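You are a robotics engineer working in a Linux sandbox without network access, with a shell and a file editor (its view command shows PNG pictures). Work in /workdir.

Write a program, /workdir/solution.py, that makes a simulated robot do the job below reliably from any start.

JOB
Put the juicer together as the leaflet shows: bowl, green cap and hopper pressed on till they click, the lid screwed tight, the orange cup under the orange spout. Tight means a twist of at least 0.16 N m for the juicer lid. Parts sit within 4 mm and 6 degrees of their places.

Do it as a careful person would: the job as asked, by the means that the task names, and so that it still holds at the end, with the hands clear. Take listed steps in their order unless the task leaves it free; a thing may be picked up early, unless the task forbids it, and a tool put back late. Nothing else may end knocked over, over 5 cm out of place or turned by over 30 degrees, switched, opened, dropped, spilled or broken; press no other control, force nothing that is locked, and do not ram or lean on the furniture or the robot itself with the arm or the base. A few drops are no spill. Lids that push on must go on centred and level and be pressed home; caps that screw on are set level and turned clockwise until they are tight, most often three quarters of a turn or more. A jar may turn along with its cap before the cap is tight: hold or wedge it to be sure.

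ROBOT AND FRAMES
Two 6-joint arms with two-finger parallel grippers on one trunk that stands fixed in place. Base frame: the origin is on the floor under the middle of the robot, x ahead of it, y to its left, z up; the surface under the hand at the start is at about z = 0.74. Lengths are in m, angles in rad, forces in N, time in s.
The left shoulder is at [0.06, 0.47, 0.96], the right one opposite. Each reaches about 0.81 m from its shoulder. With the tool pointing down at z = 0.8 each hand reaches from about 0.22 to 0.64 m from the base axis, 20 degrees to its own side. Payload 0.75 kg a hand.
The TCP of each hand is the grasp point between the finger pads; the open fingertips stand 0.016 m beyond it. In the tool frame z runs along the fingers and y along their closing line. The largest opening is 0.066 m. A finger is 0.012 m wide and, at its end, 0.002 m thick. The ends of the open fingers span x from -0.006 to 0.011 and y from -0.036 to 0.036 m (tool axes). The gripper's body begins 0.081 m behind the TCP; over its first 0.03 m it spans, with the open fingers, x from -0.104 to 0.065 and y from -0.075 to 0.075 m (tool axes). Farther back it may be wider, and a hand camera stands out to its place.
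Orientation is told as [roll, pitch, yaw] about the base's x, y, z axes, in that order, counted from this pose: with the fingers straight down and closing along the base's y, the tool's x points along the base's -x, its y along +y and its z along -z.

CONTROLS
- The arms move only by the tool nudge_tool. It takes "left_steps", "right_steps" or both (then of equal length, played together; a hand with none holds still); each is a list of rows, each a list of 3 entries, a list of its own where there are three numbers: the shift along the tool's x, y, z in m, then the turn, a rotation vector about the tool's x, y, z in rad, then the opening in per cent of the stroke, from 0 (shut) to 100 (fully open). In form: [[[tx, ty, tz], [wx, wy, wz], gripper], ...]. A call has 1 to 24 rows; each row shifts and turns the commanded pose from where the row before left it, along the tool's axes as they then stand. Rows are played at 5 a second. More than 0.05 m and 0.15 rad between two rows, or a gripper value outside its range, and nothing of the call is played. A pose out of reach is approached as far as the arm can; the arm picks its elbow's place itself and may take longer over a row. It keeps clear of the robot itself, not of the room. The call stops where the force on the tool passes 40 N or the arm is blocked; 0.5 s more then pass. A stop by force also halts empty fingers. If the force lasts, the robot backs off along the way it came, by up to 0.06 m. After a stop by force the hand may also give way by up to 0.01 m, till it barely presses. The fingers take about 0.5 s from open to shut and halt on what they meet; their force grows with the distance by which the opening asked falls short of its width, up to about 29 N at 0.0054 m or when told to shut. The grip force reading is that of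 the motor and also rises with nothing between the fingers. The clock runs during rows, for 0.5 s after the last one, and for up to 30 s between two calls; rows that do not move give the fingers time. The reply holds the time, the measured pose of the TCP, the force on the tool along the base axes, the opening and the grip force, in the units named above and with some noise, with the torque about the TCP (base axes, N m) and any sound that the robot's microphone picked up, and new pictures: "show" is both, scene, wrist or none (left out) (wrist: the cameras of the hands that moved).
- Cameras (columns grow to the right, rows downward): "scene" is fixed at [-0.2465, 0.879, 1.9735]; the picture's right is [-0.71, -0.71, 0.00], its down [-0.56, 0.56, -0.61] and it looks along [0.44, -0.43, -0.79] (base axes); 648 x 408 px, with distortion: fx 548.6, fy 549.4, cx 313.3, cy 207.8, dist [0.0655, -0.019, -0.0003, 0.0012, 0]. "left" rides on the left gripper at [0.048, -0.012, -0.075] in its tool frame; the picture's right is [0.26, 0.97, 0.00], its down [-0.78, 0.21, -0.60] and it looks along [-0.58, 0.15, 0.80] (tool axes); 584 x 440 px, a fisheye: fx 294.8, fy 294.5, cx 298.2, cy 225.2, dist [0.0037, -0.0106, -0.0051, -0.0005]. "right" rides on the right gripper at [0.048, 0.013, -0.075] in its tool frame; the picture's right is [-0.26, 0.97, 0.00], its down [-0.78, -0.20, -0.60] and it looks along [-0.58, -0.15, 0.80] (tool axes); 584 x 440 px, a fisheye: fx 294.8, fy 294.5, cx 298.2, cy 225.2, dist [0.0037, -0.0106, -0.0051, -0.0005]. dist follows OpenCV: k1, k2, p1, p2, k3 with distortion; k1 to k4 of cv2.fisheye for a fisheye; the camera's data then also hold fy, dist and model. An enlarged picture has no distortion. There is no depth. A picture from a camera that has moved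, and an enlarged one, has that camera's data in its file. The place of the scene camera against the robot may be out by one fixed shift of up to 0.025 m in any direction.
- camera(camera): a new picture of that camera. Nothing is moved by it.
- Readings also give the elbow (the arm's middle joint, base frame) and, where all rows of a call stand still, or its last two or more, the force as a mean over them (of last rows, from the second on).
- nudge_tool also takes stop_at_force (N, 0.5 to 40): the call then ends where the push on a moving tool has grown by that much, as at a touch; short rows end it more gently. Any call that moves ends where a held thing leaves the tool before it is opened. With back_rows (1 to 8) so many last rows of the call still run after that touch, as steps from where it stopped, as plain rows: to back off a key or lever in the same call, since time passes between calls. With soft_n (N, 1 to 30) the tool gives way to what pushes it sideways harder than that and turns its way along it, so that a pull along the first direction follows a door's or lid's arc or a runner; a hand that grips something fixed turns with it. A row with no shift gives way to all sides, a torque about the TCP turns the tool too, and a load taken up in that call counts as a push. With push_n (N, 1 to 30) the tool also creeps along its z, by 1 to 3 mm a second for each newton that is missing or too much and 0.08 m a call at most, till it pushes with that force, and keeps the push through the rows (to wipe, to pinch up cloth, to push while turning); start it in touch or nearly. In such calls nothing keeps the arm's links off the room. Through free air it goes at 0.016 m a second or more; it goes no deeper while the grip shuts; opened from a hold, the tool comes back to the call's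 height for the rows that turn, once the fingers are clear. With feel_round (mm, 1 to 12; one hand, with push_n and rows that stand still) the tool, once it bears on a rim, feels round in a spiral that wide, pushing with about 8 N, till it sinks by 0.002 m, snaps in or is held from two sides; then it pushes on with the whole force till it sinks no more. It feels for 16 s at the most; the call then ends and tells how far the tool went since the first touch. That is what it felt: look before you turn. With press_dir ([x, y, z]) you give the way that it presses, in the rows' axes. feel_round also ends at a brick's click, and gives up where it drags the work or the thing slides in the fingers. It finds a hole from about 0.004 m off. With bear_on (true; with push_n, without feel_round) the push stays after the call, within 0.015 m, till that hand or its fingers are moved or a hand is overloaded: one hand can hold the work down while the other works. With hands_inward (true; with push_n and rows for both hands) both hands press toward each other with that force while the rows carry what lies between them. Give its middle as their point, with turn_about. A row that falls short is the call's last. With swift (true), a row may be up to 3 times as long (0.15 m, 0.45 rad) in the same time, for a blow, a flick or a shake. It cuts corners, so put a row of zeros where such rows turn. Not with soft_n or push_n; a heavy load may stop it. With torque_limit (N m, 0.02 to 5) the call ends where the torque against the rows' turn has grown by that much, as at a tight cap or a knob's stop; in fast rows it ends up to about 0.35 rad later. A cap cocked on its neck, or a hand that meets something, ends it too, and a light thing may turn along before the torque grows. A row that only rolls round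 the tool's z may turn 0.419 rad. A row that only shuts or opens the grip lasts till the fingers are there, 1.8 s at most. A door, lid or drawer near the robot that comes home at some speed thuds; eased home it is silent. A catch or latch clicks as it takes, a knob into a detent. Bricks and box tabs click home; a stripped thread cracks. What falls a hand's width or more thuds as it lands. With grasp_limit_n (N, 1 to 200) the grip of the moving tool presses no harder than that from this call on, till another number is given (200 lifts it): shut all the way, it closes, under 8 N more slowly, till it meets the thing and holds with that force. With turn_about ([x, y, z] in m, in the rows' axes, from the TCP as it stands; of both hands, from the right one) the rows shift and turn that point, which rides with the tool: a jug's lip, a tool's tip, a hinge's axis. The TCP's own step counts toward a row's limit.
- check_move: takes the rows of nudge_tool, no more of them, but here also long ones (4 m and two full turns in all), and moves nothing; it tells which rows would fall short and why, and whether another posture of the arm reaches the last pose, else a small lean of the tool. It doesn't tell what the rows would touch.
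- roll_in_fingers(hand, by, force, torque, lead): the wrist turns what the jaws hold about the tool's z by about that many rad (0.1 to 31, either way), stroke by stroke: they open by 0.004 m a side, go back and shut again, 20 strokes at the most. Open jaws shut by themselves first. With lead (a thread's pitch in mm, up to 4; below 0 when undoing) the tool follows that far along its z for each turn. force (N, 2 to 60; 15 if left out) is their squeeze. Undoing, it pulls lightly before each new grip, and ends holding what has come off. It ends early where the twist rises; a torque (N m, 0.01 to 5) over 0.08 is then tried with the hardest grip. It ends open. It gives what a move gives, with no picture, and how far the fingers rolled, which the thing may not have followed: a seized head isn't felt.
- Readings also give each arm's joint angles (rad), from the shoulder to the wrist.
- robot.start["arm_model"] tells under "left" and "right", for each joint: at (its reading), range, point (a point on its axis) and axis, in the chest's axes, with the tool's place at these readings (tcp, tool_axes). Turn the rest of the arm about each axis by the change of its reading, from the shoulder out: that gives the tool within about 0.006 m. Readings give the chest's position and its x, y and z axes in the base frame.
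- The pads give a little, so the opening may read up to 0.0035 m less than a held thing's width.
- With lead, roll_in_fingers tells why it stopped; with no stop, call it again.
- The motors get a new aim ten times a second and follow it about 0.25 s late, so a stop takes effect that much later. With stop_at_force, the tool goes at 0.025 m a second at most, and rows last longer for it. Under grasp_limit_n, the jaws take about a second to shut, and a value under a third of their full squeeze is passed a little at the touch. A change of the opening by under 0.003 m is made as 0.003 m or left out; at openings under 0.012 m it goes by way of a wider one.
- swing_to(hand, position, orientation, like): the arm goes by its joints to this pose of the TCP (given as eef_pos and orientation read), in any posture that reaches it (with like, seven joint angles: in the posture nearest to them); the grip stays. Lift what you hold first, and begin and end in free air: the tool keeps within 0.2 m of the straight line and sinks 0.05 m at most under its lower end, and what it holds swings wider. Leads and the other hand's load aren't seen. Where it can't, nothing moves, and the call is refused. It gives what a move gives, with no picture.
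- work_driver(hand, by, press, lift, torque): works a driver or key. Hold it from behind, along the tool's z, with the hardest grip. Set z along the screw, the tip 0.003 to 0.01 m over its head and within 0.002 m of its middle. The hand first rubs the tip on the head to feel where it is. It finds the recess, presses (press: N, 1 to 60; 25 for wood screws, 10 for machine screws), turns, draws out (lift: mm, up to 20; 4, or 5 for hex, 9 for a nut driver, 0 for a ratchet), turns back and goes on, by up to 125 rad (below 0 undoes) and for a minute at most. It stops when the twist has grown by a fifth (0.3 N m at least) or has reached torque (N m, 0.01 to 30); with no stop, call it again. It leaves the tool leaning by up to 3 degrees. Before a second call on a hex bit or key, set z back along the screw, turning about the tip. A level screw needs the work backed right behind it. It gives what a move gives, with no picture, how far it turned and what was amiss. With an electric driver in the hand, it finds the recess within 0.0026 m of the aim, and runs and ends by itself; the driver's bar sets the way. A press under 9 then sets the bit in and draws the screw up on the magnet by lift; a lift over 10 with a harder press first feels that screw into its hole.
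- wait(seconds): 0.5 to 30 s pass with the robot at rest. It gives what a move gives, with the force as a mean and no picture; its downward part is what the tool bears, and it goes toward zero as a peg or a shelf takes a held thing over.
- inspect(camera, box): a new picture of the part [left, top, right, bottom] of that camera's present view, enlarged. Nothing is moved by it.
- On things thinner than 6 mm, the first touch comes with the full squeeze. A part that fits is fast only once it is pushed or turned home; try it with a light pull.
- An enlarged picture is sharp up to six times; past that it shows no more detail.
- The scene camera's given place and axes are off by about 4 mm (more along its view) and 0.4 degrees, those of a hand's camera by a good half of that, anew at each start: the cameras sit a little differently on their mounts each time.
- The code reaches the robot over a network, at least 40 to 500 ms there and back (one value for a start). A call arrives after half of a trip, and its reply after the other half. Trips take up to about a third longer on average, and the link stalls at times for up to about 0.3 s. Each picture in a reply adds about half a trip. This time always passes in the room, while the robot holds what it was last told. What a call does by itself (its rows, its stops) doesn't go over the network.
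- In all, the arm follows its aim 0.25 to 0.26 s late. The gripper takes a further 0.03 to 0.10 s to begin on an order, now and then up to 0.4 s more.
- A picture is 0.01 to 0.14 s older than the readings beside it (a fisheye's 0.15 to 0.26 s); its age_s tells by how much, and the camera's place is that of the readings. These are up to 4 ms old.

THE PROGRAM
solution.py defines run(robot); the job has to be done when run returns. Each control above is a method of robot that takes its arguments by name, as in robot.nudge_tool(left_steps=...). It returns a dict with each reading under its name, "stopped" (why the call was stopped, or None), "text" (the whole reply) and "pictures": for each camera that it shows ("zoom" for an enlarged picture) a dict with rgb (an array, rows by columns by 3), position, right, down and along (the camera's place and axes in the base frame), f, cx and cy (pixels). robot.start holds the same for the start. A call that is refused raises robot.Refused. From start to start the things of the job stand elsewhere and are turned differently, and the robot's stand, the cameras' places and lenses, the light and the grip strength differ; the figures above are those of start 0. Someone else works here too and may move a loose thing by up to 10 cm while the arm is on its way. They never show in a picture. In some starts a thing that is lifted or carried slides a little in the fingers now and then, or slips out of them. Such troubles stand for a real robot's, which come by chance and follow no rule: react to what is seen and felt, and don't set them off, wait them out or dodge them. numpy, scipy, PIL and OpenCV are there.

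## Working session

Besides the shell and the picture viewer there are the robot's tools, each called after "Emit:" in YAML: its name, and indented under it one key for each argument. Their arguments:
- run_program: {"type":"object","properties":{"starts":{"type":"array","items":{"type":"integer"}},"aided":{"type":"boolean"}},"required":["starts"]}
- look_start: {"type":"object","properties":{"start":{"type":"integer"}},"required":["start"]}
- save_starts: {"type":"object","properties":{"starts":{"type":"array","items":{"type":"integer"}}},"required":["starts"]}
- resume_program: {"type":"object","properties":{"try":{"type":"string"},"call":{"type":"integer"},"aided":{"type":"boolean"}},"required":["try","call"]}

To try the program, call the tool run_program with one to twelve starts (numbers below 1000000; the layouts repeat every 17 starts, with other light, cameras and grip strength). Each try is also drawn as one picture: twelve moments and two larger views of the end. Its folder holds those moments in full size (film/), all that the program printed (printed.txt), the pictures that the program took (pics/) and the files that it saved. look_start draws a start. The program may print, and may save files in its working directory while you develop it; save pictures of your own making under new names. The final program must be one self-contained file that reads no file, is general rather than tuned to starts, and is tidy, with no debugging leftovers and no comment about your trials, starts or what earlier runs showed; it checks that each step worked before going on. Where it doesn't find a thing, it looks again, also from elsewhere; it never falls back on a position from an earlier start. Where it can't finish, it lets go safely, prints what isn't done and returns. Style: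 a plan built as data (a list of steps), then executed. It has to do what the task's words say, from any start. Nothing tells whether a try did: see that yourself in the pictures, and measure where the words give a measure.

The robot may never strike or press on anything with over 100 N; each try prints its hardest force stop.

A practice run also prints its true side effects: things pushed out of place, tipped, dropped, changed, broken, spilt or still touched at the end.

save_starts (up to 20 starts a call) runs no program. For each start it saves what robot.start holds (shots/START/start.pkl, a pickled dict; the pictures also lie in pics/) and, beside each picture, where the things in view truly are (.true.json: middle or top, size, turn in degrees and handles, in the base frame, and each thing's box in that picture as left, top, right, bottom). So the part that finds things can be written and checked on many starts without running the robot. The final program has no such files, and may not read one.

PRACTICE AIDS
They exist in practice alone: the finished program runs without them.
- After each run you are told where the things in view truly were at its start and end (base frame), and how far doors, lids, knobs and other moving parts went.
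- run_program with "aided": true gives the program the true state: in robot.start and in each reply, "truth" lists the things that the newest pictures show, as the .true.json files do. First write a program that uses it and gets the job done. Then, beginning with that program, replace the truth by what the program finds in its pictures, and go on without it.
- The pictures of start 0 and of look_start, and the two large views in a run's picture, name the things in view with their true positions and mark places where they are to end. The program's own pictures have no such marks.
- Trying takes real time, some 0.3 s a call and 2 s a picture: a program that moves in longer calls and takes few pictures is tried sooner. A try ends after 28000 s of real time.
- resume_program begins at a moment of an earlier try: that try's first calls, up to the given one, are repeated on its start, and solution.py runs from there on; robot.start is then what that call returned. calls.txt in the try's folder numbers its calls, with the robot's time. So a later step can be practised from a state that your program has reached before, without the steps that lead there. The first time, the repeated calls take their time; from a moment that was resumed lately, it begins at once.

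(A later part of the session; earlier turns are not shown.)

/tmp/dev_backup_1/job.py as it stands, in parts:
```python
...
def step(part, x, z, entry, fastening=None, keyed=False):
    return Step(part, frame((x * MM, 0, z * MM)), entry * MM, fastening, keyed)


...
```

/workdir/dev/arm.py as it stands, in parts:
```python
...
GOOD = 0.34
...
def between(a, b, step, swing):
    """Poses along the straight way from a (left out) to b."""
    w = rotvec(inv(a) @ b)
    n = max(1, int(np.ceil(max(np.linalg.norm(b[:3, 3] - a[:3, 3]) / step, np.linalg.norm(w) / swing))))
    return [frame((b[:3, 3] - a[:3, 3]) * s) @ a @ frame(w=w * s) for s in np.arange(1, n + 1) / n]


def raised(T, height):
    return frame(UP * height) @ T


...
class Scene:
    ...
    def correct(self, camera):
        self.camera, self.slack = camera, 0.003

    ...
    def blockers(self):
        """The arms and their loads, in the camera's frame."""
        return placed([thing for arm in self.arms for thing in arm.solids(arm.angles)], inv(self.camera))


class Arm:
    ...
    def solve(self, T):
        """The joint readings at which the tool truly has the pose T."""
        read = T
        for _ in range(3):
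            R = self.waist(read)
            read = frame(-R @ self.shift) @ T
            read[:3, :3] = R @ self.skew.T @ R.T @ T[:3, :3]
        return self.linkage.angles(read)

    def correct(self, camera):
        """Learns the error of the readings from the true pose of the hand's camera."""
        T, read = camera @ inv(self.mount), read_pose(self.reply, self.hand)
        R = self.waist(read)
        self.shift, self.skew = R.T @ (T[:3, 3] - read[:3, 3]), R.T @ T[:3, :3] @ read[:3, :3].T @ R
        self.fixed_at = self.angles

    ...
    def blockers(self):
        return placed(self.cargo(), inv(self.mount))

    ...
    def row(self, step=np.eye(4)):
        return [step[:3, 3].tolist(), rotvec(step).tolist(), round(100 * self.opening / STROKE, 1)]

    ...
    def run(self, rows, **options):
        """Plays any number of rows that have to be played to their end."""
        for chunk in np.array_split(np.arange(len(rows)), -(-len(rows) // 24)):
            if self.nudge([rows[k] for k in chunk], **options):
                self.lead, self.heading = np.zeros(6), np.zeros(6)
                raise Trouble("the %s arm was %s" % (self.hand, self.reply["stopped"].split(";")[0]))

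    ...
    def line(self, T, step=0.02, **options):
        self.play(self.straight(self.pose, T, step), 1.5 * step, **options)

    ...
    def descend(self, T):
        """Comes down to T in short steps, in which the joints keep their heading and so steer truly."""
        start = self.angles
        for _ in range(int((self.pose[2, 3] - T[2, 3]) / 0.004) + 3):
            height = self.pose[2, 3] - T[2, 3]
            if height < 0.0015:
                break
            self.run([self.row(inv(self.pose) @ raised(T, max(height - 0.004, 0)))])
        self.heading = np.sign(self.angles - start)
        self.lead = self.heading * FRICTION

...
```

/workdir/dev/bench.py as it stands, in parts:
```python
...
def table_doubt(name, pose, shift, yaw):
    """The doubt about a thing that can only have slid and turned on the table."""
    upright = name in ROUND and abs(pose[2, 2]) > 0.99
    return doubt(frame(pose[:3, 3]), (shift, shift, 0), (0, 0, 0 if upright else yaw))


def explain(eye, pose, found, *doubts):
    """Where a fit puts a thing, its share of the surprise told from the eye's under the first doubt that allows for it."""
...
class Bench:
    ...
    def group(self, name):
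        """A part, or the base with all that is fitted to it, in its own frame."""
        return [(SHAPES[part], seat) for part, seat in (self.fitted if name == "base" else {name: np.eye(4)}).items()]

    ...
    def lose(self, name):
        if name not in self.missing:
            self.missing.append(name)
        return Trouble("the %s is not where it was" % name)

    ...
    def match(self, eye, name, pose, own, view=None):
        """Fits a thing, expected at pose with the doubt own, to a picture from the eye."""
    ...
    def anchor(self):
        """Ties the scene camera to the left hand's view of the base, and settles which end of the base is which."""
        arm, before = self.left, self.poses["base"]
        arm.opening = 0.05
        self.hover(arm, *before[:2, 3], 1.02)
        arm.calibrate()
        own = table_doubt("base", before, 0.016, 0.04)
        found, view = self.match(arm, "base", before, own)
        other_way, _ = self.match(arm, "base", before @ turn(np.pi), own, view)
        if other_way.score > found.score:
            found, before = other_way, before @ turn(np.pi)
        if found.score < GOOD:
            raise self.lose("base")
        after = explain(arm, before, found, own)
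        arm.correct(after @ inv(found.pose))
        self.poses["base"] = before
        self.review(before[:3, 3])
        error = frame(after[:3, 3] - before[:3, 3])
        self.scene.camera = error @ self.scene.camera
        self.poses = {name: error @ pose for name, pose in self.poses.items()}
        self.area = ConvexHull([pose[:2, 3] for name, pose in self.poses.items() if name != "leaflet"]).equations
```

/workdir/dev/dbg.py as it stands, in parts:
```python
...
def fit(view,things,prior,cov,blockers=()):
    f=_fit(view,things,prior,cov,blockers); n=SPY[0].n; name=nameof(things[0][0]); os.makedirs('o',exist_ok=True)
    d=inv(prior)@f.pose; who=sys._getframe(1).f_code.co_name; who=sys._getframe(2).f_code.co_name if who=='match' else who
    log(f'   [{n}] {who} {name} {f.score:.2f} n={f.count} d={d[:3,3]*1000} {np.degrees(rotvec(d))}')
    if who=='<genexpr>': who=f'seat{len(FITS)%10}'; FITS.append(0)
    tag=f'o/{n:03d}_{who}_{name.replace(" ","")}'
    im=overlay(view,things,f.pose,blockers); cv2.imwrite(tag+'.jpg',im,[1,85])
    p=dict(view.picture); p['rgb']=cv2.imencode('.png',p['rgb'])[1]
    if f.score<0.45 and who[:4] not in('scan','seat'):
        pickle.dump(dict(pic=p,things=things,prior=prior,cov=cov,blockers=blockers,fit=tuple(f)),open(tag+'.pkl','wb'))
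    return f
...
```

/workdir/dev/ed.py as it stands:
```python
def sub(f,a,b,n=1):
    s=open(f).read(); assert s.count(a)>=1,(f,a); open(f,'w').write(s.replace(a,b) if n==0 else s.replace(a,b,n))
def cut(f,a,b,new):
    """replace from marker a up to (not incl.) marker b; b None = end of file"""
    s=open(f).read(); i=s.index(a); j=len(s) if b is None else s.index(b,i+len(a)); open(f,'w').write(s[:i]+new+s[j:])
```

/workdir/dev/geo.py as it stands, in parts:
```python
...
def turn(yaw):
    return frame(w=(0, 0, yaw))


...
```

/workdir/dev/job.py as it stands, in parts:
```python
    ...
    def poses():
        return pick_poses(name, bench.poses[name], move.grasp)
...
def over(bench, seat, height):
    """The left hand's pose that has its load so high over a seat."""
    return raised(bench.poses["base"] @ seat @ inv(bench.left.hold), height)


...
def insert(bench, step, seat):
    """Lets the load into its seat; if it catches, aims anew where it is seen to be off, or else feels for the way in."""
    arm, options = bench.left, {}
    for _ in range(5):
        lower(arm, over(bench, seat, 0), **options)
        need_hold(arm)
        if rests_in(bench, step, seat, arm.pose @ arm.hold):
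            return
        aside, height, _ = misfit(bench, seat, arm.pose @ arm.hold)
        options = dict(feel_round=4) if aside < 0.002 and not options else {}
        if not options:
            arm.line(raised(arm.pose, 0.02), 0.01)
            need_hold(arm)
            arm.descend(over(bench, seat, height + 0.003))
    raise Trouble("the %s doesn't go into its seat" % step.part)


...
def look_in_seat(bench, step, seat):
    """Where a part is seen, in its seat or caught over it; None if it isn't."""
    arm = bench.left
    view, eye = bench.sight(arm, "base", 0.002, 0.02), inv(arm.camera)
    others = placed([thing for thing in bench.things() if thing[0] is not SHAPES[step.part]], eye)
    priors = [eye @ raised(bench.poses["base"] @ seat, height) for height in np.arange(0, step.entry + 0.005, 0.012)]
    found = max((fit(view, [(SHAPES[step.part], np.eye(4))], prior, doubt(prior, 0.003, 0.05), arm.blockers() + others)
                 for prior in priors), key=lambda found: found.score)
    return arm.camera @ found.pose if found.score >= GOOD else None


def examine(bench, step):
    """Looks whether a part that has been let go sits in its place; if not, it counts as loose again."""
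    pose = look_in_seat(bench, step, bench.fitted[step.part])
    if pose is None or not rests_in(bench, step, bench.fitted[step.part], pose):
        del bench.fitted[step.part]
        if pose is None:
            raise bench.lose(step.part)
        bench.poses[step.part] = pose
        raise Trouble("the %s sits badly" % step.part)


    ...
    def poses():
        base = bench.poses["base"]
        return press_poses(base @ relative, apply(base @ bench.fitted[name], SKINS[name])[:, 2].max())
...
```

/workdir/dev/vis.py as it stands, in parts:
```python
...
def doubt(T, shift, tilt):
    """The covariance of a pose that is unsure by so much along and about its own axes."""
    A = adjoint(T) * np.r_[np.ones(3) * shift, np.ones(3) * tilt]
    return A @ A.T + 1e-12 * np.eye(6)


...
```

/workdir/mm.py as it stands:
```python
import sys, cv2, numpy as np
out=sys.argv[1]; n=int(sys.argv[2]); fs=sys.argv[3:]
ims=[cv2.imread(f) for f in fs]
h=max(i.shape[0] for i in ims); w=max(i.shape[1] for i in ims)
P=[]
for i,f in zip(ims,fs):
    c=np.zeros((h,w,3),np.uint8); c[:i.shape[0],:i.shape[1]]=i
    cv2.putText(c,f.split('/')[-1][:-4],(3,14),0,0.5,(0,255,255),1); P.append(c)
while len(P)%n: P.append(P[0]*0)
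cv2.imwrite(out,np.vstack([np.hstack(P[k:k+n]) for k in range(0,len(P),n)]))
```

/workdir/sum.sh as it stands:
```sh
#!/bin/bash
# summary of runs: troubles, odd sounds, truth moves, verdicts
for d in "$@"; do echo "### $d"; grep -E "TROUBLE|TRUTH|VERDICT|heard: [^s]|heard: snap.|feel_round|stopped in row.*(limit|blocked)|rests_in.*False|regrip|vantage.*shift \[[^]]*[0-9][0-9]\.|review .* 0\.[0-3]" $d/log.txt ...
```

```bash
cd /workdir/runs; ../sum.sh 034_*
```

```text
### 034_start4
   [21] review base 0.74 n=1728 d=[-0.2 -0.2  0.2] [-0.1 -0.  -0. ]
   [24] review bowl 0.70 n=516 d=[ 0.8  0.3 -0.6] [ 0.  -0.   0.1]
   [53] review auger 0.59 n=236 d=[ 0.3 -1.3 -5. ] [0.1 0.1 0. ]
   [128] review hopper 0.83 n=445 d=[-1.1 -0.8 -2.5] [ 0.   0.1 -0. ]
   [138] review auger 0.60 n=236 d=[ 0.2 -1.1 -4.8] [0.1 0.1 0. ]
  rests_in [170 t=235.4] False 3.0 REL cap est [-0.7  2.8  9.1] true [-0.8  3.   8. ] tilt 3
  rests_in [179 t=245.1] False 2.4 REL cap est [ 4.2 -3.2  9.1] true [ 4.2 -3.   8. ] tilt 2
  rests_in [187 t=253.4] False 4.9 REL cap est [ 1.6 -0.6  9.2] true [ 1.2 -2.   7. ] tilt 5
   [188 t=261.8] feel: [-0.0015, 0.0009, -0.0077] | stopped in row 8 (left hand): it sank and bears again, or is held from two sides; the commanded pose is now the measured one [-1.5, 1.6, 3
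  lower [188 t=261.8] {'feel_round': 4} F [-1.5  1.6  3.5] w 0.0213
   [232] review base 0.67 n=1510 d=[ 0.3  0.5 -0. ] [-0.  -0.  -0.4]
   [232] review pusher 0.75 n=81 d=[-0.3  0.2 -0.6] [ 0.  0. -0.]
!! TROUBLE strainer something is in the way of the fingers
   [244] review base 0.67 n=1510 d=[0.2 0.4 0.1] [-0.  -0.  -0.3]
   [244] review pusher 0.74 n=81 d=[-0.3  0.2 -0.8] [ 0.  0. -0.]
   [276] review base 0.62 n=2105 d=[-0.4  0.2  0.7] [-0.  -0.  -0.6]
   [276] review pusher 0.71 n=127 d=[-0.6  0.1 -0.5] [ 0.  0. -0.]
   [403] review base 0.63 n=2686 d=[-0.6  0.1  0.6] [-0.   0.  -0.7]
VERDICT OK [] snaps 3 t 594.2 base [-1, 0] 1d leaf [-4, 4] -0d
### 034_start5
   [19] review base 0.70 n=1575 d=[0.2 0.1 0.3] [-0.  0.  0.]
   [22] review base 0.69 n=1307 d=[-0.2 -0.2 -0.2] [-0.   0.   0.1]
  rests_in [47 t=64.4] False 3.7 REL juice cup est [ 0.3 -7.   3. ] true [  9.1 234.1   0. ] tilt 0
!! TROUBLE juice cup the juice cup sits badly
   [50] review base 0.64 n=969 d=[ 0.3 -0.   0.4] [-0.  0. -0.]
   [50] review lid 0.78 n=804 d=[0.7 0.2 0.1] [ 0. -0.  0.]
   [50] review cap 0.83 n=72 d=[ 0.2  0.5 -0.8] [0. 0. 0.]
   TRUTH pulp cup [0.374, 0.025, 0.779] -> [0.364, 0.044, 0.779] yaw 145.0->145.0 tilt 0
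   TRUTH pulp cup [0.364, 0.044, 0.779] -> [0.342, 0.081, 0.779] yaw 145.0->144.0 tilt 0
   TRUTH pulp cup [0.342, 0.081, 0.779] -> [0.332, 0.099, 0.779] yaw 144.0->144.0 tilt 0
   [104] review auger 0.74 n=120 d=[ 1.6  0.1 -3.1] [0.1 0.  0. ]
!! TROUBLE pulp cup the pulp cup is not where it was
   [113] review auger 0.74 n=135 d=[ 1.6 -0.5 -3.6] [ 0.1 -0.   0. ]
!! TROUBLE bowl a part did not click
!! TROUBLE bowl a part did not click
!! TROUBLE bowl a part did not click
!! TROUBLE bowl a part did not click
!! TROUBLE bowl a part did not click
!! TROUBLE bowl a part did not click
!! TROUBLE bowl a part did not click
VERDICT FAIL ['juice cup [  9.1 234.    0. ] tilt 0', 'pulp cup [  -7.1 -237.     0. ] tilt 0', 'cap [-131.8  225.9 -123. ] tilt 0', 'wiper [ 151.   429.  -100.3] tilt 0', 'strainer [  96.  
### 034_start7
   [26] review base 0.76 n=1485 d=[ 0.3  0.1 -0.3] [ 0.  0. -0.]
   [26] review auger 0.67 n=129 d=[-1.5  1.1 -5. ] [ 0.1  0.1 -0. ]
   [29] review base 0.73 n=1105 d=[ 0.1  0.1 -0. ] [ 0.  0. -0.]
   [29] review strainer 0.86 n=253 d=[ 0.7  0.2 -2.6] [0.1 0.  0. ]
   [29] review cap 0.81 n=45 d=[ 0.3  0.9 -1.3] [0. 0. 0.]
   [29] review pulp cup 0.84 n=57 d=[-0.2  2.7 -4.4] [ 0.1  0.  -0. ]
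  vantage [36 t=43.8] 0.16 shift [20.  34.6]
   [59] review hopper 0.81 n=417 d=[ 0.5 -0.4 -3.6] [ 0.1 -0.  -0. ]
!! TROUBLE pulp cup the pulp cup is not where it was
   [67] review strainer 0.86 n=551 d=[ 0.5  0.1 -2.8] [0.1 0.  0. ]
   [78] review base 0.72 n=1240 d=[ 0.1  0.2 -0. ] [0.  0.  0.2]
   [86] review base 0.73 n=1238 d=[ 0.1  0.1 -0. ] [0.  0.  0.1]
   [86] review strainer 0.84 n=250 d=[ 0.6  0.3 -2.4] [0.1 0.  0. ]
  vantage [123 t=161.7] 0.18 shift [-20.   34.6]
   [155] review base 0.71 n=1917 d=[ 0.   0.1 -0. ] [0.  0.  0.2]
   [155] review strainer 0.84 n=175 d=[ 0.1  1.1 -1.9] [0.1 0.  0. ]
  rests_in [178 t=235.9] False 3.2 REL cap est [-1.3  1.9  9.4] true [-1.  2.  8.] tilt 3
  rests_in [187 t=245.1] False 3.6 REL cap est [ 1.3 -1.3  7.9] true [ 2. -2.  7.] tilt 4
   [188 t=251.4] feel: [-0.0011, 0.0004, -0.0064] | stopped in row 8 (left hand): it sank and bears again, or is held from two sides; the commanded pose is now the measured one [0.0, 0.6, 5.
  lower [188 t=251.4] {'feel_round': 4} F [0.  0.6 5. ] w 0.0211
  rests_in [189 t=251.4] False 8.3 REL cap est [-0.7 -0.3  1.3] true [ 1. -1.  0.] tilt 8
!! TROUBLE cap nudge_tool was refused: row 1 steps farther than a row can; nothing moved
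  rests_in [209 t=268.7] False 2.8 REL cap est [-0.2 -0.1  7.6] true [ 1. -0.  6.] tilt 3
   [210 t=271.7] feel: [-0.0008, -0.0004, -0.006] | stopped in row 8 (left hand): it sank and bears again, or is held from two sides; the commanded pose is now the measured one [-3.3, 3.8, 4
  lower [210 t=271.7] {'feel_round': 4} F [-3.3  3.8  4.6] w 0.0211
   [261] review base 0.67 n=2505 d=[ 0.3  0.3 -0.3] [-0.   0.   0.4]
   [383] review base 0.68 n=2609 d=[ 0.5  0.2 -0.3] [-0.   0.   0.6]
   [393] review base 0.67 n=2611 d=[ 0.3  0.1 -0.1] [-0.   0.   0.6]
VERDICT OK [] snaps 3 t 643.2 base [4, -2] -1d leaf [2, 3] 0d
```

```bash
cd /workdir/runs; sed -i 's/|review .\* 0\\.\[0-3\]/|review [a-z ]* 0\\.[0-3]/' ../sum.sh; grep -hE "anchor base|seek base" 03[14]_*/log.txt | cut -c1-70 | paste - - - | head -30; ls 034_start5/o | head -24 | tr '\n' ' '; cd 034_start5; cat > /workdir/dev/t.py <<'E'
import cv2,glob
fs=sorted(glob.glob('o/*anchor*'))+sorted(glob.glob('o/*seek_base*'))[:1]
print(fs)
E
python3 /workdir/dev/t.py; python3 /workdir/mm.py /workdir/v/m.png 2 $(ls o/*anchor* | head -1) $(ls o/*seek_base* | head -1)
```

```text
   [5] seek base 0.70 n=1646 d=[-4.1  8.1  0.6] [ 0.1 -0.  -2.4]	   [26] anchor base 0.67 n=1276 d=[-12.9  -9.8   3.5] [-0.1  0.3  1.4]	   [26] anchor base 0.75 n=1274 d=[12.9  9.8  3.5] [ 0.2 -0.3  1.4]
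   [4] seek base 0.65 n=1552 d=[14.1 -0.4 11.7] [ 0.1 -0.   0.3]	   [5] seek base 0.72 n=1522 d=[-12.6   0.5  11.3] [-0.1 -0.   0.3]	   [20] anchor base 0.74 n=963 d=[16.3  0.8  1. ] [ 0.5 -2.2 -1.8]
   [20] anchor base 0.64 n=976 d=[-16.2  -0.8   1.2] [-0.5  2.1 -1.8]	   [228] seek base 0.58 n=2285 d=[ 1.5 -6.4  0.5] [-0.1 -0.   0.3]	   [237] seek base 0.59 n=2267 d=[ 0.5 -4.8  0.2] [-0.1 -0.   0.3]
   [246] seek base 0.60 n=2264 d=[ 0.1 -3.5  0. ] [-0.1 -0.   0.4]	   [255] seek base 0.59 n=2269 d=[-0.2 -2.6  0.1] [-0.  -0.   0.4]	   [4] seek base 0.70 n=1522 d=[ 9.8 11.6 16.8] [-0.   0.1 -2.3]
   [18] anchor base 0.49 n=1026 d=[-9.9 31.9  1. ] [0.9 2.9 1. ]	   [18] anchor base 0.48 n=1025 d=[ 10.4 -33.9   2. ] [-0.6 -3.2 -0.1]	   [36] seek base 0.71 n=1571 d=[-3.2  4.2  0.3] [-0.   0.   4.3]
   [4] seek base 0.67 n=1836 d=[-7.6  9.   3.2] [ 0.1  0.1 -5.5]	   [19] anchor base 0.65 n=1072 d=[-12.2   7.8   0.7] [-0.   1.   0.1]	   [19] anchor base 0.73 n=1072 d=[12.  -7.8  0.5] [ 0.  -0.9  0.1]
   [4] seek base 0.75 n=1430 d=[-11.3 -14.4   4.8] [-0.   0.1  0.2]	   [21] anchor base 0.77 n=997 d=[-22.6 -12.4  -0. ] [ 0.9  2.6 -2.8]	   [21] anchor base 0.66 n=1001 d=[22.7 12.4 -0.1] [-0.9 -2.6 -2.8]
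   [4] seek base 0.67 n=1506 d=[3.6 4.  5.6] [0.1 0.1 3.1]	   [5] seek base 0.70 n=1468 d=[-16.3   0.    5.8] [ -0.1  -0.  -11.9]	   [19] anchor base 0.79 n=921 d=[-7.7 19.6  1.1] [1.9 0.5 0.2]
   [19] anchor base 0.70 n=923 d=[  7.8 -19.5   1.1] [-1.9 -0.6  0.2]	   [4] seek base 0.65 n=1552 d=[14.1 -0.4 11.8] [ 0.1 -0.   0.3]	   [5] seek base 0.72 n=1521 d=[-12.6   0.5  11.3] [-0.1 -0.   0.3]
   [20] anchor base 0.75 n=979 d=[16.5  0.4  0.9] [ 0.4 -2.2 -1.8]	   [20] anchor base 0.65 n=981 d=[-16.3  -0.4   1.1] [-0.4  2.1 -1.8]	   [4] seek base 0.69 n=1522 d=[ 9.8 11.6 16.8] [-0.   0.1 -2.3]
   [18] anchor base 0.56 n=1027 d=[-10.   33.8   1.7] [ 2.2  3.1 -0.2]	   [18] anchor base 0.48 n=1033 d=[ 10.4 -35.2   2.4] [-2.8 -3.5 -0.8]	   [4] seek base 0.75 n=1427 d=[-11.3 -14.4   4.8] [-0.   0.1  0.2]
   [25] anchor base 0.77 n=989 d=[-22.3 -12.6  -0.2] [ 0.9  2.6 -2.8]	   [25] anchor base 0.66 n=992 d=[22.4 12.6 -0.1] [-0.9 -2.6 -2.8]	
004_seek_base.jpg 005_seek_bowl.jpg 006_seek_lid.jpg 007_seek_wiper.jpg 008_seek_strainer.jpg 009_seek_hopper.jpg 010_seek_juicecup.jpg 011_seek_auger.jpg 012_seek_cap.jpg 013_seek_pusher.jpg 014_seek_pulpcup.jpg 015_seek_leaflet.jpg 017_calibrate_tips.jpg 018_anchor_base.jpg 019_review_base.jpg 019_review_cap.jpg 019_review_juicecup.jpg 021_sight_juicecup.jpg 022_review_base.jpg 024_sight_juicecup.jpg 029_check_hold_juicecup.jpg 031_check_hold_juicecup.jpg 032_sight_base.jpg 035_check_hold_juicecup.jpg ['o/018_anchor_base.jpg', 'o/004_seek_base.jpg']
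```

View /workdir/v/m.png

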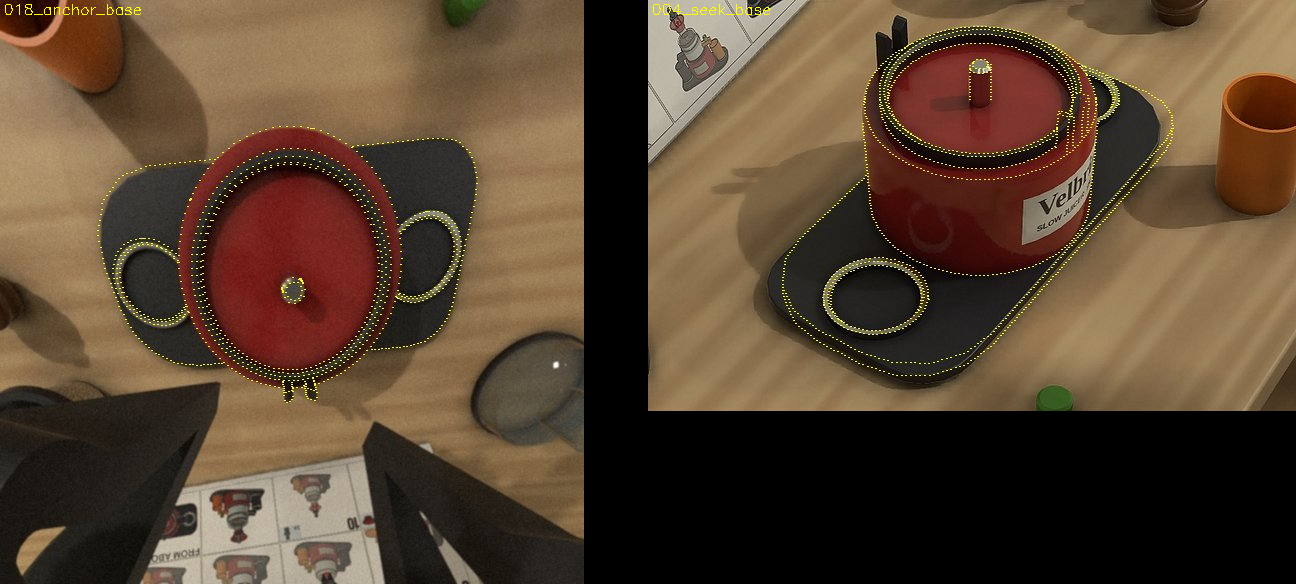

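```bash
cd /workdir/runs; sed -n '/== pulp cup/,/TROUBLE/p' 034_start7/log.txt | tail -8 | cut -c1-150; grep -hE "offer|lower|rests_in" 034_start[47]/log.txt | sed -e 's/cpu [0-9.]*//; s/ t=[0-9.]*//; s/  */ /g' | awk '/offer/{printf "\n%s",$0} /rests_in/{sub(/.*rests_in/,""); sub(/REL [a-z ]*est/,""); printf " ||%s",$0}' | sed -e 's/ offer //; s/REL //; s/ tilt / t/g' | cut -c1-200; grep -B3 -A3 "stop_at_force" 034_start4/log.txt | cut -c1-60,140-260 | head -20
```

```text
   [187] check_hold cap 0.89 n=295 d=[-1.4  0.6  0.4] [2.1 5.  0. ]
  rests_in [187 t=245.1] cpu 0.0 False 3.6 REL cap est [ 1.3 -1.3  7.9] true [ 2. -2.  7.] tilt 4
   [188 t=251.4] {'push_n': 6, 'feel_round': 4} the left tool went since the first touch: [-0.0011, 0.0004, -0.0064] | stopped in row 8 (left hand): i
  lower [188 t=251.4] cpu 0.0 {'feel_round': 4} F [0.  0.6 5. ] w 0.0211
   [189] check_hold cap 0.88 n=291 d=[-1.1  0.6  0.3] [ 2.4  4.3 -0. ]
  rests_in [189 t=251.4] cpu 0.0 False 8.3 REL cap est [-0.7 -0.3  1.3] true [ 1. -1.  0.] tilt 8
   [191] check_hold cap 0.88 n=291 d=[-0.  0.  0.] [-0.  0.  0.]
!! TROUBLE cap nudge_tool was refused: row 1 steps farther than a row can; nothing moved

[45] juice cup est [-1.3 1.6 11.2] true [-0.7 1.1 10. ] t0 || [47] True 0.7  [1. 0.7 0.5] true [0.3 0.1 0. ] t0 || [50] True 0.5  [0.2 0.9 0.5] true [0.9 0.1 0. ] t0
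[74] pulp cup est [ 0.5 0.2 10.4] true [ 1.1 -1.1 10. ] t1 || [76] True 0.5  [0.9 1.1 0.5] true [ 1.1 -0.1 -0. ] t1 || [79] True 0.1  [ 0.2 -0. -0.1] true [ 1.9 -0.1 -0. ] t0
[106] bowl est [-0.5 0.7 33.2] true [-0.5 1. 32.8] t0 || [108] True 0.8  [-0.2 0.6 1.2] true [-0.5 0. -0.2] t1 || [111] True 0.2  [-0.4 -0.1 0.5] true [-1.5 0. 0.8] t0
[168] cap est [-0.4 0.3 11.8] true [-1.8 3. 14. ] t5 || [170] False 3.0  [-0.7 2.8 9.1] true [-0.8 3. 8. ] t3 || [179] False 2.4  [ 4.2 -3.2 9.1] true [ 4.2 -3. 8. ] t2 || [187] False 4.9  [ 1.6 -0.6 
[223] wiper est [ 0.3 -0.5 58.2] true [ 0. 0. 57.7] t0 || [225] True 0.4  [ 1.4 -0.7 0.5] true [ 0. 0. -0.3] t0 || [228] True 0.2  [ 0.3 -0.3 -0. ] true [ 0. -1. -0.3] t0
[268] strainer est [ 0.2 -1. 29.1] true [ 1. -1. 28.7] t1 || [270] True 0.9  [ 0.6 -0.9 -0.1] true [ 1. -1. -0.3] t0 || [273] True 0.5  [ 1.5 -1. -0.7] true [ 1. -1. -0.3] t0
[299] auger est [-0.2 0.2 24.9] true [-1. -0. 24.] t1 || [301] True 0.5  [0.4 0.4 1. ] true [-1. -0. 0.] t2 || [304] True 0.4  [-0. 0.2 -0.1] true [-2. 1. 0.] t0
[331] lid est [-0.4 0.1 14.1] true [ 1. -1. 12.8] t0 || [333] True 0.3  [-1.1 0.7 4. ] true [0. 0. 2.8] t0
[386] hopper est [ 0.5 0.1 15.6] true [ 0. 0. 15.8] t1 || [388] True 0.7  [ 0.7 -0.6 0.8] true [0. 0. 0.8] t1 || [391] True 0.2  [ 0. -0.2 -0. ] true [0. 0. 1.8] t0
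[421] pusher est [ 0.8 -0.5 48.4] true [ 1. -1. 47.8] t1 || [423] True 0.5  [ 1.7 -0.5 0.3] true [ 1. -1. -0.2] t0 || [426] True 0.3  [ 1.2 -0.5 1.5] true [ 1. -1. 0.8] t0
[49] juice cup est [0.1 1.3 9.8] true [1.5 1.1 8. ] t0 || [51] True 0.6  [-0.4 -0.5 1. ] true [ 1.5 0.1 -0. ] t0 || [54] True 0.7  [0.3 0.8 0.3] true [ 1.5 0.1 -0. ] t0
[108] pulp cup est [-1.6 0.8 11.1] true [-0.7 0.9 11. ] t0 || [110] True 0.4  [0.1 0.2 0.2] true [ 1.3 -0.1 0. ] t0 || [113] True 0.6  [-0.1 0.6 0.2] true [ 1.1 -0.1 0. ] t0
[135] bowl est [ 0.2 0.7 33.2] true [-0.5 1. 31.8] t0 || [137] True 0.4  [ 0.2 -0.3 0.9] true [ 0.5 0. -0.2] t0 || [140] True 0.3  [-0.2 -0.1 0.1] true [-0.5 0. 0.8] t0
[176] cap est [-0.3 0.4 11.9] true [-2. 3. 14.] t4 || [178] False 3.2  [-1.3 1.9 9.4] true [-1. 2. 8.] t3 || [187] False 3.6  [ 1.3 -1.3 7.9] true [ 2. -2. 7.] t4 || [189] False 8.3  [-0.7 -0.3 1.3] t
[207] cap est [ 1.1 0.6 12.5] true [ 2. 1. 12.] t0 || [209] False 2.8  [-0.2 -0.1 7.6] true [ 1. -0. 6.] t3 || [211] True 0.3  [-0.5 -0.4 1.7] true [ 0. -0. 1.] t1
[242] wiper est [ 0.2 -0.1 59.5] true [ 1. 0. 59.7] t0 || [244] True 0.4  [0.4 1.1 0.2] true [ 1. 1. -0.3] t0 || [247] True 0.4  [0.5 0.4 0.5] true [ 1. 1. -0.3] t0
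[292] strainer est [-0.2 0.3 27.5] true [ 1. 1. 26.7] t1 || [294] True 0.6  [0.6 0.4 0.9] true [ 2. 1. -1.3] t2 || [297] True 0.8  [1.1 0.2 0.2] true [ 1. 1. -0.3] t0
[323] auger est [ 0.6 1.3 25.3] true [ 0. 2. 26.] t1 || [325] True 1.2  [ 2.1 -2.1 -0.9] true [0. 0. 0.] t1 || [328] True 2.2  [ 2.6 -1.9 0.8] true [-1. 0. 0.] t0
[358] lid est [-0.5 -0. 20.3] true [ 0. 0. 18.8] t0 || [360] True 0.3  [-0.4 -0.3 3.7] true [0. 0. 2.8] t0
[414] hopper est [ 0.6 -0.4 12.8] true [ 2. -0. 12.8] t0 || [416] True 1.9  [-0.5 -1. 0.8] true [ 1. -0. -0.2] t2 || [419] True 0.1  [-0.1 -0.1 0.1] true [ 0. -0. 1.8] t0
[457] pusher est [-0. 1.3 47.6] true [-0. 1. 46.8] t0 || [459] True 0.2  [0.4 0.9 0.7] true [-0. 1. -0.2] t0 || [462] True 0.3  [-0.1 0.7 1.1] true [-0. 1. 0.8] t0
   [232] review base 0.67 n=1510 d=[ 0.3  0.5 -0. ] [-0.  -0
   [232] review pusher 0.75 n=81 d=[-0.3  0.2 -0.6] [ 0.  0.
   [234] sight strainer 0.84 n=468 d=[-0.  -0.3  0.2] [-0.4 
   [238 t=329.2] {'stop_at_force': 12} stopped in row 3 (lefose now lies on the row's line, as far along as the tool got [7.2, -5.1, -0.5]
   [239 t=331.1] {'stop_at_force': 12} stopped in row 3 (lefose now lies on the row's line, as far along as the tool got [4.9, -3.5, -0.1]
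   [240 t=332.5] {'stop_at_force': 12} stopped in row 2 (lefose now lies on the row's line, as far along as the tool got [7.8, -6.2, -1.2]
!! TROUBLE strainer something is in the way of the fingers
  recover [241 t=333.7] cpu 0.0 
== strainer call 241 t=333.7
```

```bash
cd /workdir/runs/034_start7; grep -E "(check_hold|sight) cap" log.txt | head -9 | cut -c1-100; sed -n '/== pulp cup/,$p' log.txt | grep -m1 -B7 TROUBLE | cut -c1-120; python3 /workdir/mm.py /workdir/v/m.png 4 $(ls o/*check_hold_cap.jpg | head -4); python3 -c "
import cv2; i=cv2.imread('/workdir/v/m.png'); cv2.imwrite('/workdir/v/m.png',cv2.resize(i,None,fx=.7,fy=.7))"
```

```text
   [154] sight cap 0.85 n=236 d=[-2.6 -0.  -1. ] [ 0.1 -0.1 -0. ]
   [157] sight cap 0.83 n=327 d=[-0.5 -1.   0.1] [ 0.1  0.2 -0. ]
   [163] check_hold cap 0.52 n=281 d=[ 2.9 -0.5 -2. ] [-1.4 -2.  -0.1]
   [165] check_hold cap 0.51 n=279 d=[ 0.5 -0.6 -0.5] [-1.4 -0.5 -0. ]
   [169] check_hold cap 0.51 n=276 d=[ 0.3 -0.1 -1.7] [-0.3 -0.4 -0. ]
   [178] check_hold cap 0.88 n=306 d=[-3.6  1.4  3.6] [1.7 2.8 0.1]
   [180] check_hold cap 0.90 n=306 d=[-0. -0. -0.] [0. 0. 0.]
   [187] check_hold cap 0.89 n=295 d=[-1.4  0.6  0.4] [2.1 5.  0. ]
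   [189] check_hold cap 0.88 n=291 d=[-1.1  0.6  0.3] [ 2.4  4.3 -0. ]
== pulp cup call 54 t=62.7
  plan_route [54 t=62.7] cpu 1.5 right cost 0.08 direct False tilt 0 target [320.  20. 740.]
   [57] calibrate tips 0.64 n=414 d=[ 0.4 -2.1  0.9] [ 0.1 -0.  -0. ]
   [58] sight pulp cup 0.71 n=249 d=[ 0.4 12.1 -0.9] [ 2.8 -4.1 -0.1]
   [59] review strainer 0.86 n=551 d=[ 0.4  0.4 -2.6] [0.1 0.  0. ]
   [59] review hopper 0.81 n=417 d=[ 0.5 -0.4 -3.6] [ 0.1 -0.  -0. ]
   [61] sight pulp cup 0.32 n=506 d=[2.1 1.3 2.4] [-1.   0.3 -0. ]
!! TROUBLE pulp cup the pulp cup is not where it was
```

View /workdir/v/m.png

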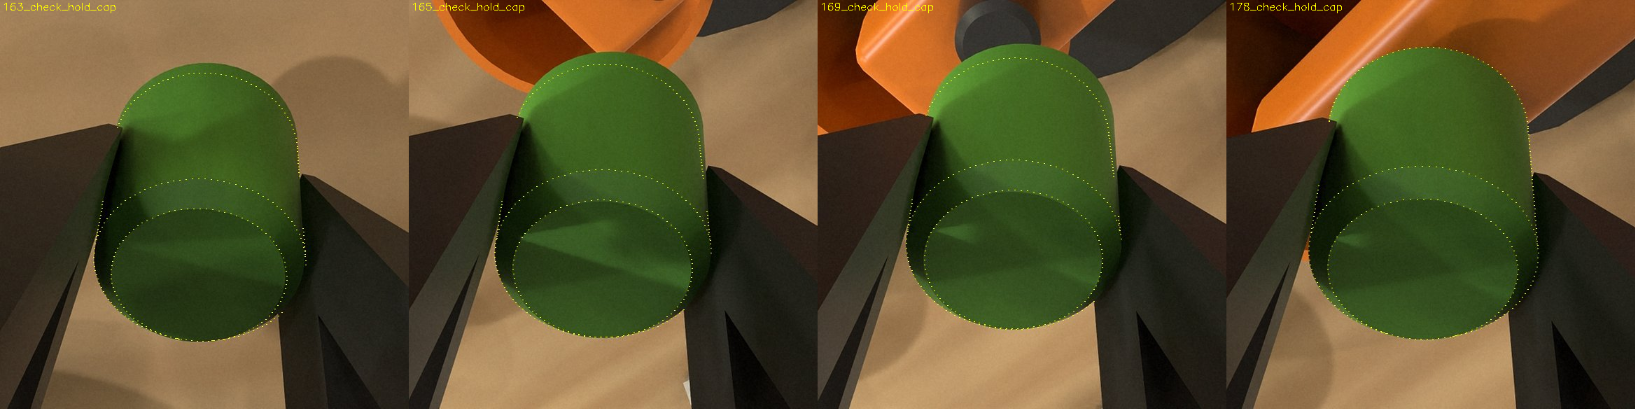

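```bash
cd /workdir/dev; python3 - <<'E'
from ed import *
cut('bench.py','        own = table_doubt("base", before, 0.016, 0.04)','        self.poses["base"] = before\n','''        own = table_doubt("base", before, 0.02, 0.04)
        rough, view = self.match(arm, "base", before, own)
        fits = {a: fit(view, self.group("base"), rough.pose @ turn(a), doubt(rough.pose, 0.004, 0.03), arm.blockers())
                for a in (0, np.pi)}
        a = max(fits, key=lambda a: fits[a].score)
        if fits[a].score < GOOD:
            raise self.lose("base")
        before = before @ turn(a)
        after = explain(arm, before, fits[a], own)
        arm.correct(after @ inv(fits[a].pose))
''')
sub('arm.py','''            self.run([self.row(inv(self.pose) @ raised(T, max(height - 0.004, 0)))])''','''            self.run([self.row(inv(self.pose) @ between(self.pose, raised(T, max(height - 0.004, 0)), 0.02, 0.1)[0])])''')
sub('job.py','''            arm.line(raised(arm.pose, 0.02), 0.01)
''','''            arm.line(over(bench, seat, height + 0.02), 0.01)
''')
sub('job.py','''    for _ in range(3):
        try:
            return arm.line(tool, stop_at_force=12)''','''    for force in (12, 16, 20, 24):
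        try:
            return arm.line(tool, stop_at_force=force)''')
cut('job.py','    priors = [eye @ raised','def examine','''    best = None
    for height, tilt in [(0, 0.02)] + [(height, 0.06) for height in np.arange(0, step.entry + 0.005, 0.012)]:
        prior = eye @ raised(bench.poses["base"] @ seat, height)
        found = fit(view, [(SHAPES[step.part], np.eye(4))], prior, doubt(prior, tilt / 15, tilt), arm.blockers() + others)
        if best is None or found.score > best.score + 0.05:
            best = found
        if best.score > 0.6:
            break
    return arm.camera @ best.pose if best.score >= GOOD else None


''')
sub('dbg.py',"if f.score<0.45 and who[:4] not in('scan','seat'):","if f.score<0.45 or os.path.exists('/workdir/dev/DUMP'):")
sub('dbg.py',"if who=='<genexpr>': who=f'seat{len(FITS)%10}'; FITS.append(0)","who='anchor' if who=='<dictcomp>' else who; FITS.append(n)")
sub('dbg.py',"""_{name.replace(" ","")}'""","""_{name.replace(" ","")}{FITS.count(n) if FITS.count(n)>1 else ""}'""")
E
touch DUMP; python3 -c "import dbg"; df -h /workdir | tail -1
```

```text
/dev/vda        252G  3.5G   78G   5% /
```

Emit:
run_program:
  starts: [5,9,10,11,12]
  aided: true

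```text
start 5: the program ran to its end; ended at 638 s after 433 calls; force stops 0; side effects: none; picture: runs/035_start5/film.png
truly, at the start (base frame, m): juicer base middle [0.478, 0.297, 0.802], turned -92.0 degrees; juice cup middle [0.327, 0.181, 0.779], turned 43.0 degrees; pulp cup middle [0.464, -0.247, 0.779], turned 115.0 degrees; wiper frame middle [0.629, 0.726, 0.775], turned -92.0 degrees; juicer strainer middle [0.574, 0.053, 0.782], turned 15.0 degrees; juicer auger middle [0.463, 0.032, 0.787], turned -167.0 degrees; food pusher middle [0.41, -0.117, 0.786], turned 107.0 degrees; juicer bowl middle [0.432, 0.707, 0.77], turned 89.0 degrees; drip stop cap middle [0.343, 0.431, 0.751], turned 91.0 degrees; juicer lid middle [0.63, 0.561, 0.792], turned 99.0 degrees; juicer hopper middle [0.663, -0.136, 0.758], turned 137.0 degrees
truly, at the end (base frame, m): juicer base middle [0.478, 0.297, 0.802], turned -92.0 degrees; juice cup middle [0.473, 0.177, 0.791], turned 13.0 degrees; pulp cup middle [0.484, 0.413, 0.791], turned 127.0 degrees; wiper frame middle [0.479, 0.295, 0.875], turned -36.0 degrees; juicer strainer middle [0.477, 0.296, 0.883], turned 27.0 degrees; juicer auger middle [0.479, 0.296, 0.891], turned -140.0 degrees; food pusher middle [0.477, 0.296, 0.995], turned 151.0 degrees; juicer bowl middle [0.49, 0.293, 0.865], turned -93.0 degrees; drip stop cap middle [0.474, 0.205, 0.874], turned 3.0 degrees; juicer lid middle [0.478, 0.297, 0.938], turned 37.0 degrees; juicer hopper middle [0.478, 0.297, 0.997], turned -142.0 degrees
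The juicer is put together.

start 9: the program ran to its end; ended at 690 s after 375 calls; force stops 0; side effects: none; picture: runs/035_start9/film.png
truly, at the start (base frame, m): juicer base middle [0.482, 0.207, 0.802], turned -88.0 degrees; juice cup middle [0.429, -0.141, 0.779], turned -24.0 degrees; pulp cup middle [0.318, -0.237, 0.779], turned 12.0 degrees; wiper frame middle [0.655, 0.616, 0.775], turned -83.0 degrees; juicer strainer middle [0.597, -0.077, 0.782], turned 6.0 degrees; juicer auger middle [0.396, -0.028, 0.787], turned 140.0 degrees; food pusher middle [0.499, -0.044, 0.786], turned -80.0 degrees; juicer bowl middle [0.363, 0.567, 0.77], turned -86.0 degrees; drip stop cap middle [0.318, 0.058, 0.751], turned -9.0 degrees; juicer lid middle [0.547, 0.459, 0.792], turned -98.0 degrees; juicer hopper middle [0.636, -0.238, 0.758], turned -165.0 degrees
truly, at the end (base frame, m): juicer base middle [0.482, 0.21, 0.802], turned -87.0 degrees; juice cup middle [0.487, 0.092, 0.791], turned -38.0 degrees; pulp cup middle [0.477, 0.329, 0.791], turned 33.0 degrees; wiper frame middle [0.655, 0.616, 0.775], turned -83.0 degrees; juicer strainer middle [0.597, -0.077, 0.782], turned 6.0 degrees; juicer auger middle [0.396, -0.028, 0.787], turned 140.0 degrees; food pusher middle [0.499, -0.044, 0.786], turned -80.0 degrees; juicer bowl middle [0.494, 0.208, 0.866], turned -88.0 degrees; drip stop cap middle [0.443, 0.105, 0.763], turned -57.0 degrees; juicer lid middle [0.547, 0.459, 0.792], turned -98.0 degrees; juicer hopper middle [0.636, -0.238, 0.758], turned -165.0 degrees
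cap: the cap doesn't go into its seat
cap: the cap sits badly
cap: the cap is not where it was
cap: not found: cap
cap: not found: cap
cap: not found: cap
cap: not found: cap
Not done (too many troubles): cap, wiper, strainer, auger, lid, hopper, pusher

start 10: the program ran to its end; ended at 881 s after 608 calls; force stops 0; side effects: none; picture: runs/035_start10/film.png
truly, at the start (base frame, m): juicer base middle [0.449, 0.167, 0.802], turned -106.0 degrees; juice cup middle [0.467, -0.102, 0.779], turned 90.0 degrees; pulp cup middle [0.32, -0.331, 0.779], turned 162.0 degrees; wiper frame middle [0.497, 0.714, 0.775], turned 44.0 degrees; juicer strainer middle [0.619, -0.13, 0.782], turned -174.0 degrees; juicer auger middle [0.29, -0.116, 0.787], turned 95.0 degrees; food pusher middle [0.278, 0.141, 0.786], turned 173.0 degrees; juicer bowl middle [0.303, 0.503, 0.77], turned -89.0 degrees; drip stop cap middle [0.41, -0.228, 0.751], turned 170.0 degrees; juicer lid middle [0.484, 0.429, 0.792], turned 170.0 degrees; juicer hopper middle [0.542, -0.304, 0.758], turned 2.0 degrees
truly, at the end (base frame, m): juicer base middle [0.449, 0.167, 0.802], turned -106.0 degrees; juice cup middle [0.415, 0.054, 0.791], turned 85.0 degrees; pulp cup middle [0.484, 0.28, 0.791], turned 164.0 degrees; wiper frame middle [0.45, 0.166, 0.875], turned -43.0 degrees; juicer strainer middle [0.232, 0.083, 0.777], turned 29.0 degrees; juicer auger middle [0.29, -0.116, 0.787], turned 95.0 degrees; food pusher middle [0.265, 0.158, 0.786], turned 166.0 degrees; juicer bowl middle [0.459, 0.161, 0.865], turned -106.0 degrees; drip stop cap middle [0.424, 0.078, 0.874], turned 127.0 degrees; juicer lid middle [0.484, 0.429, 0.792], turned 170.0 degrees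; juicer hopper middle [0.542, -0.304, 0.758], turned 2.0 degrees
wiper: the left arm was stopped in row 5 (left hand): the held thing left the tool
wiper: the left arm was stopped in row 7 (left hand): the held thing left the tool
strainer: the right arm was stopped in row 7 (right hand): the held thing left the tool
strainer: the strainer is not where it was
strainer: the right arm was stopped in row 18 (right hand): the held thing left the tool
strainer: not found: strainer
strainer: not found: strainer
strainer: not found: strainer
strainer: not found: strainer
Not done (too many troubles): strainer, auger, lid, hopper, pusher

start 11: the program ran to its end; ended at 707 s after 426 calls; force stops 0; side effects: none; picture: runs/035_start11/film.png
truly, at the start (base frame, m): juicer base middle [0.473, 0.311, 0.802], turned 44.0 degrees; juice cup middle [0.361, -0.032, 0.779], turned 73.0 degrees; pulp cup middle [0.436, -0.137, 0.779], turned 107.0 degrees; wiper frame middle [0.639, 0.751, 0.775], turned -168.0 degrees; juicer strainer middle [0.562, 0.018, 0.782], turned -90.0 degrees; juicer auger middle [0.437, 0.095, 0.787], turned 90.0 degrees; food pusher middle [0.322, 0.07, 0.786], turned 102.0 degrees; juicer bowl middle [0.384, 0.664, 0.77], turned -98.0 degrees; drip stop cap middle [0.301, -0.127, 0.751], turned 164.0 degrees; juicer lid middle [0.565, 0.576, 0.792], turned -89.0 degrees; juicer hopper middle [0.616, -0.16, 0.758], turned -115.0 degrees; juicer leaflet middle [0.767, 0.276, 0.873], turned -94.0 degrees
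truly, at the end (base frame, m): juicer base middle [0.473, 0.311, 0.802], turned 44.0 degrees; juice cup middle [0.56, 0.392, 0.791], turned 162.0 degrees; pulp cup middle [0.39, 0.228, 0.791], turned -164.0 degrees; wiper frame middle [0.472, 0.31, 0.875], turned -125.0 degrees; juicer strainer middle [0.473, 0.31, 0.883], turned 43.0 degrees; juicer auger middle [0.472, 0.31, 0.891], turned 119.0 degrees; food pusher middle [0.472, 0.312, 0.995], turned -168.0 degrees; juicer bowl middle [0.467, 0.322, 0.865], turned 44.0 degrees; drip stop cap middle [0.539, 0.375, 0.874], turned -87.0 degrees; juicer lid middle [0.473, 0.311, 0.938], turned -147.0 degrees; juicer hopper middle [0.473, 0.311, 0.997], turned 5.0 degrees
The juicer is put together.

start 12: the program ran to its end; ended at 925 s after 581 calls; force stops 0; side effects: none; picture: runs/035_start12/film.png
truly, at the start (base frame, m): juicer base middle [0.451, 0.24, 0.802], turned 2.0 degrees; juice cup middle [0.408, -0.161, 0.779], turned 107.0 degrees; pulp cup middle [0.317, -0.189, 0.779], turned 169.0 degrees; wiper frame middle [0.609, 0.639, 0.775], turned -116.0 degrees; juicer strainer middle [0.519, 0.012, 0.782], turned -142.0 degrees; juicer auger middle [0.556, -0.111, 0.787], turned -16.0 degrees; food pusher middle [0.448, -0.379, 0.786], turned -166.0 degrees; juicer bowl middle [0.356, 0.503, 0.77], turned -87.0 degrees; drip stop cap middle [0.447, -0.09, 0.751], turned -39.0 degrees; juicer lid middle [0.538, 0.474, 0.792], turned -180.0 degrees; juicer hopper middle [0.609, -0.229, 0.758], turned 112.0 degrees
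truly, at the end (base frame, m): juicer base middle [0.451, 0.24, 0.802], turned 2.0 degrees; juice cup middle [0.571, 0.245, 0.791], turned 158.0 degrees; pulp cup middle [0.334, 0.235, 0.791], turned -142.0 degrees; wiper frame middle [0.452, 0.242, 0.875], turned 142.0 degrees; juicer strainer middle [0.45, 0.241, 0.883], turned -161.0 degrees; juicer auger middle [0.417, 0.085, 0.766], turned 69.0 degrees; food pusher middle [0.448, -0.379, 0.786], turned -166.0 degrees; juicer bowl middle [0.454, 0.252, 0.865], turned 2.0 degrees; drip stop cap middle [0.543, 0.243, 0.874], turned -108.0 degrees; juicer lid middle [0.538, 0.474, 0.792], turned -180.0 degrees; juicer hopper middle [0.609, -0.229, 0.758], turned 112.0 degrees
auger: no arm can bring the auger to its place
auger: the right arm was stopped in row 5 (right hand): the held thing left the tool
auger: not found: auger
auger: not found: auger
auger: not found: auger
auger: not found: auger
auger: not found: auger
Not done (too many troubles): auger, lid, hopper, pusher
```

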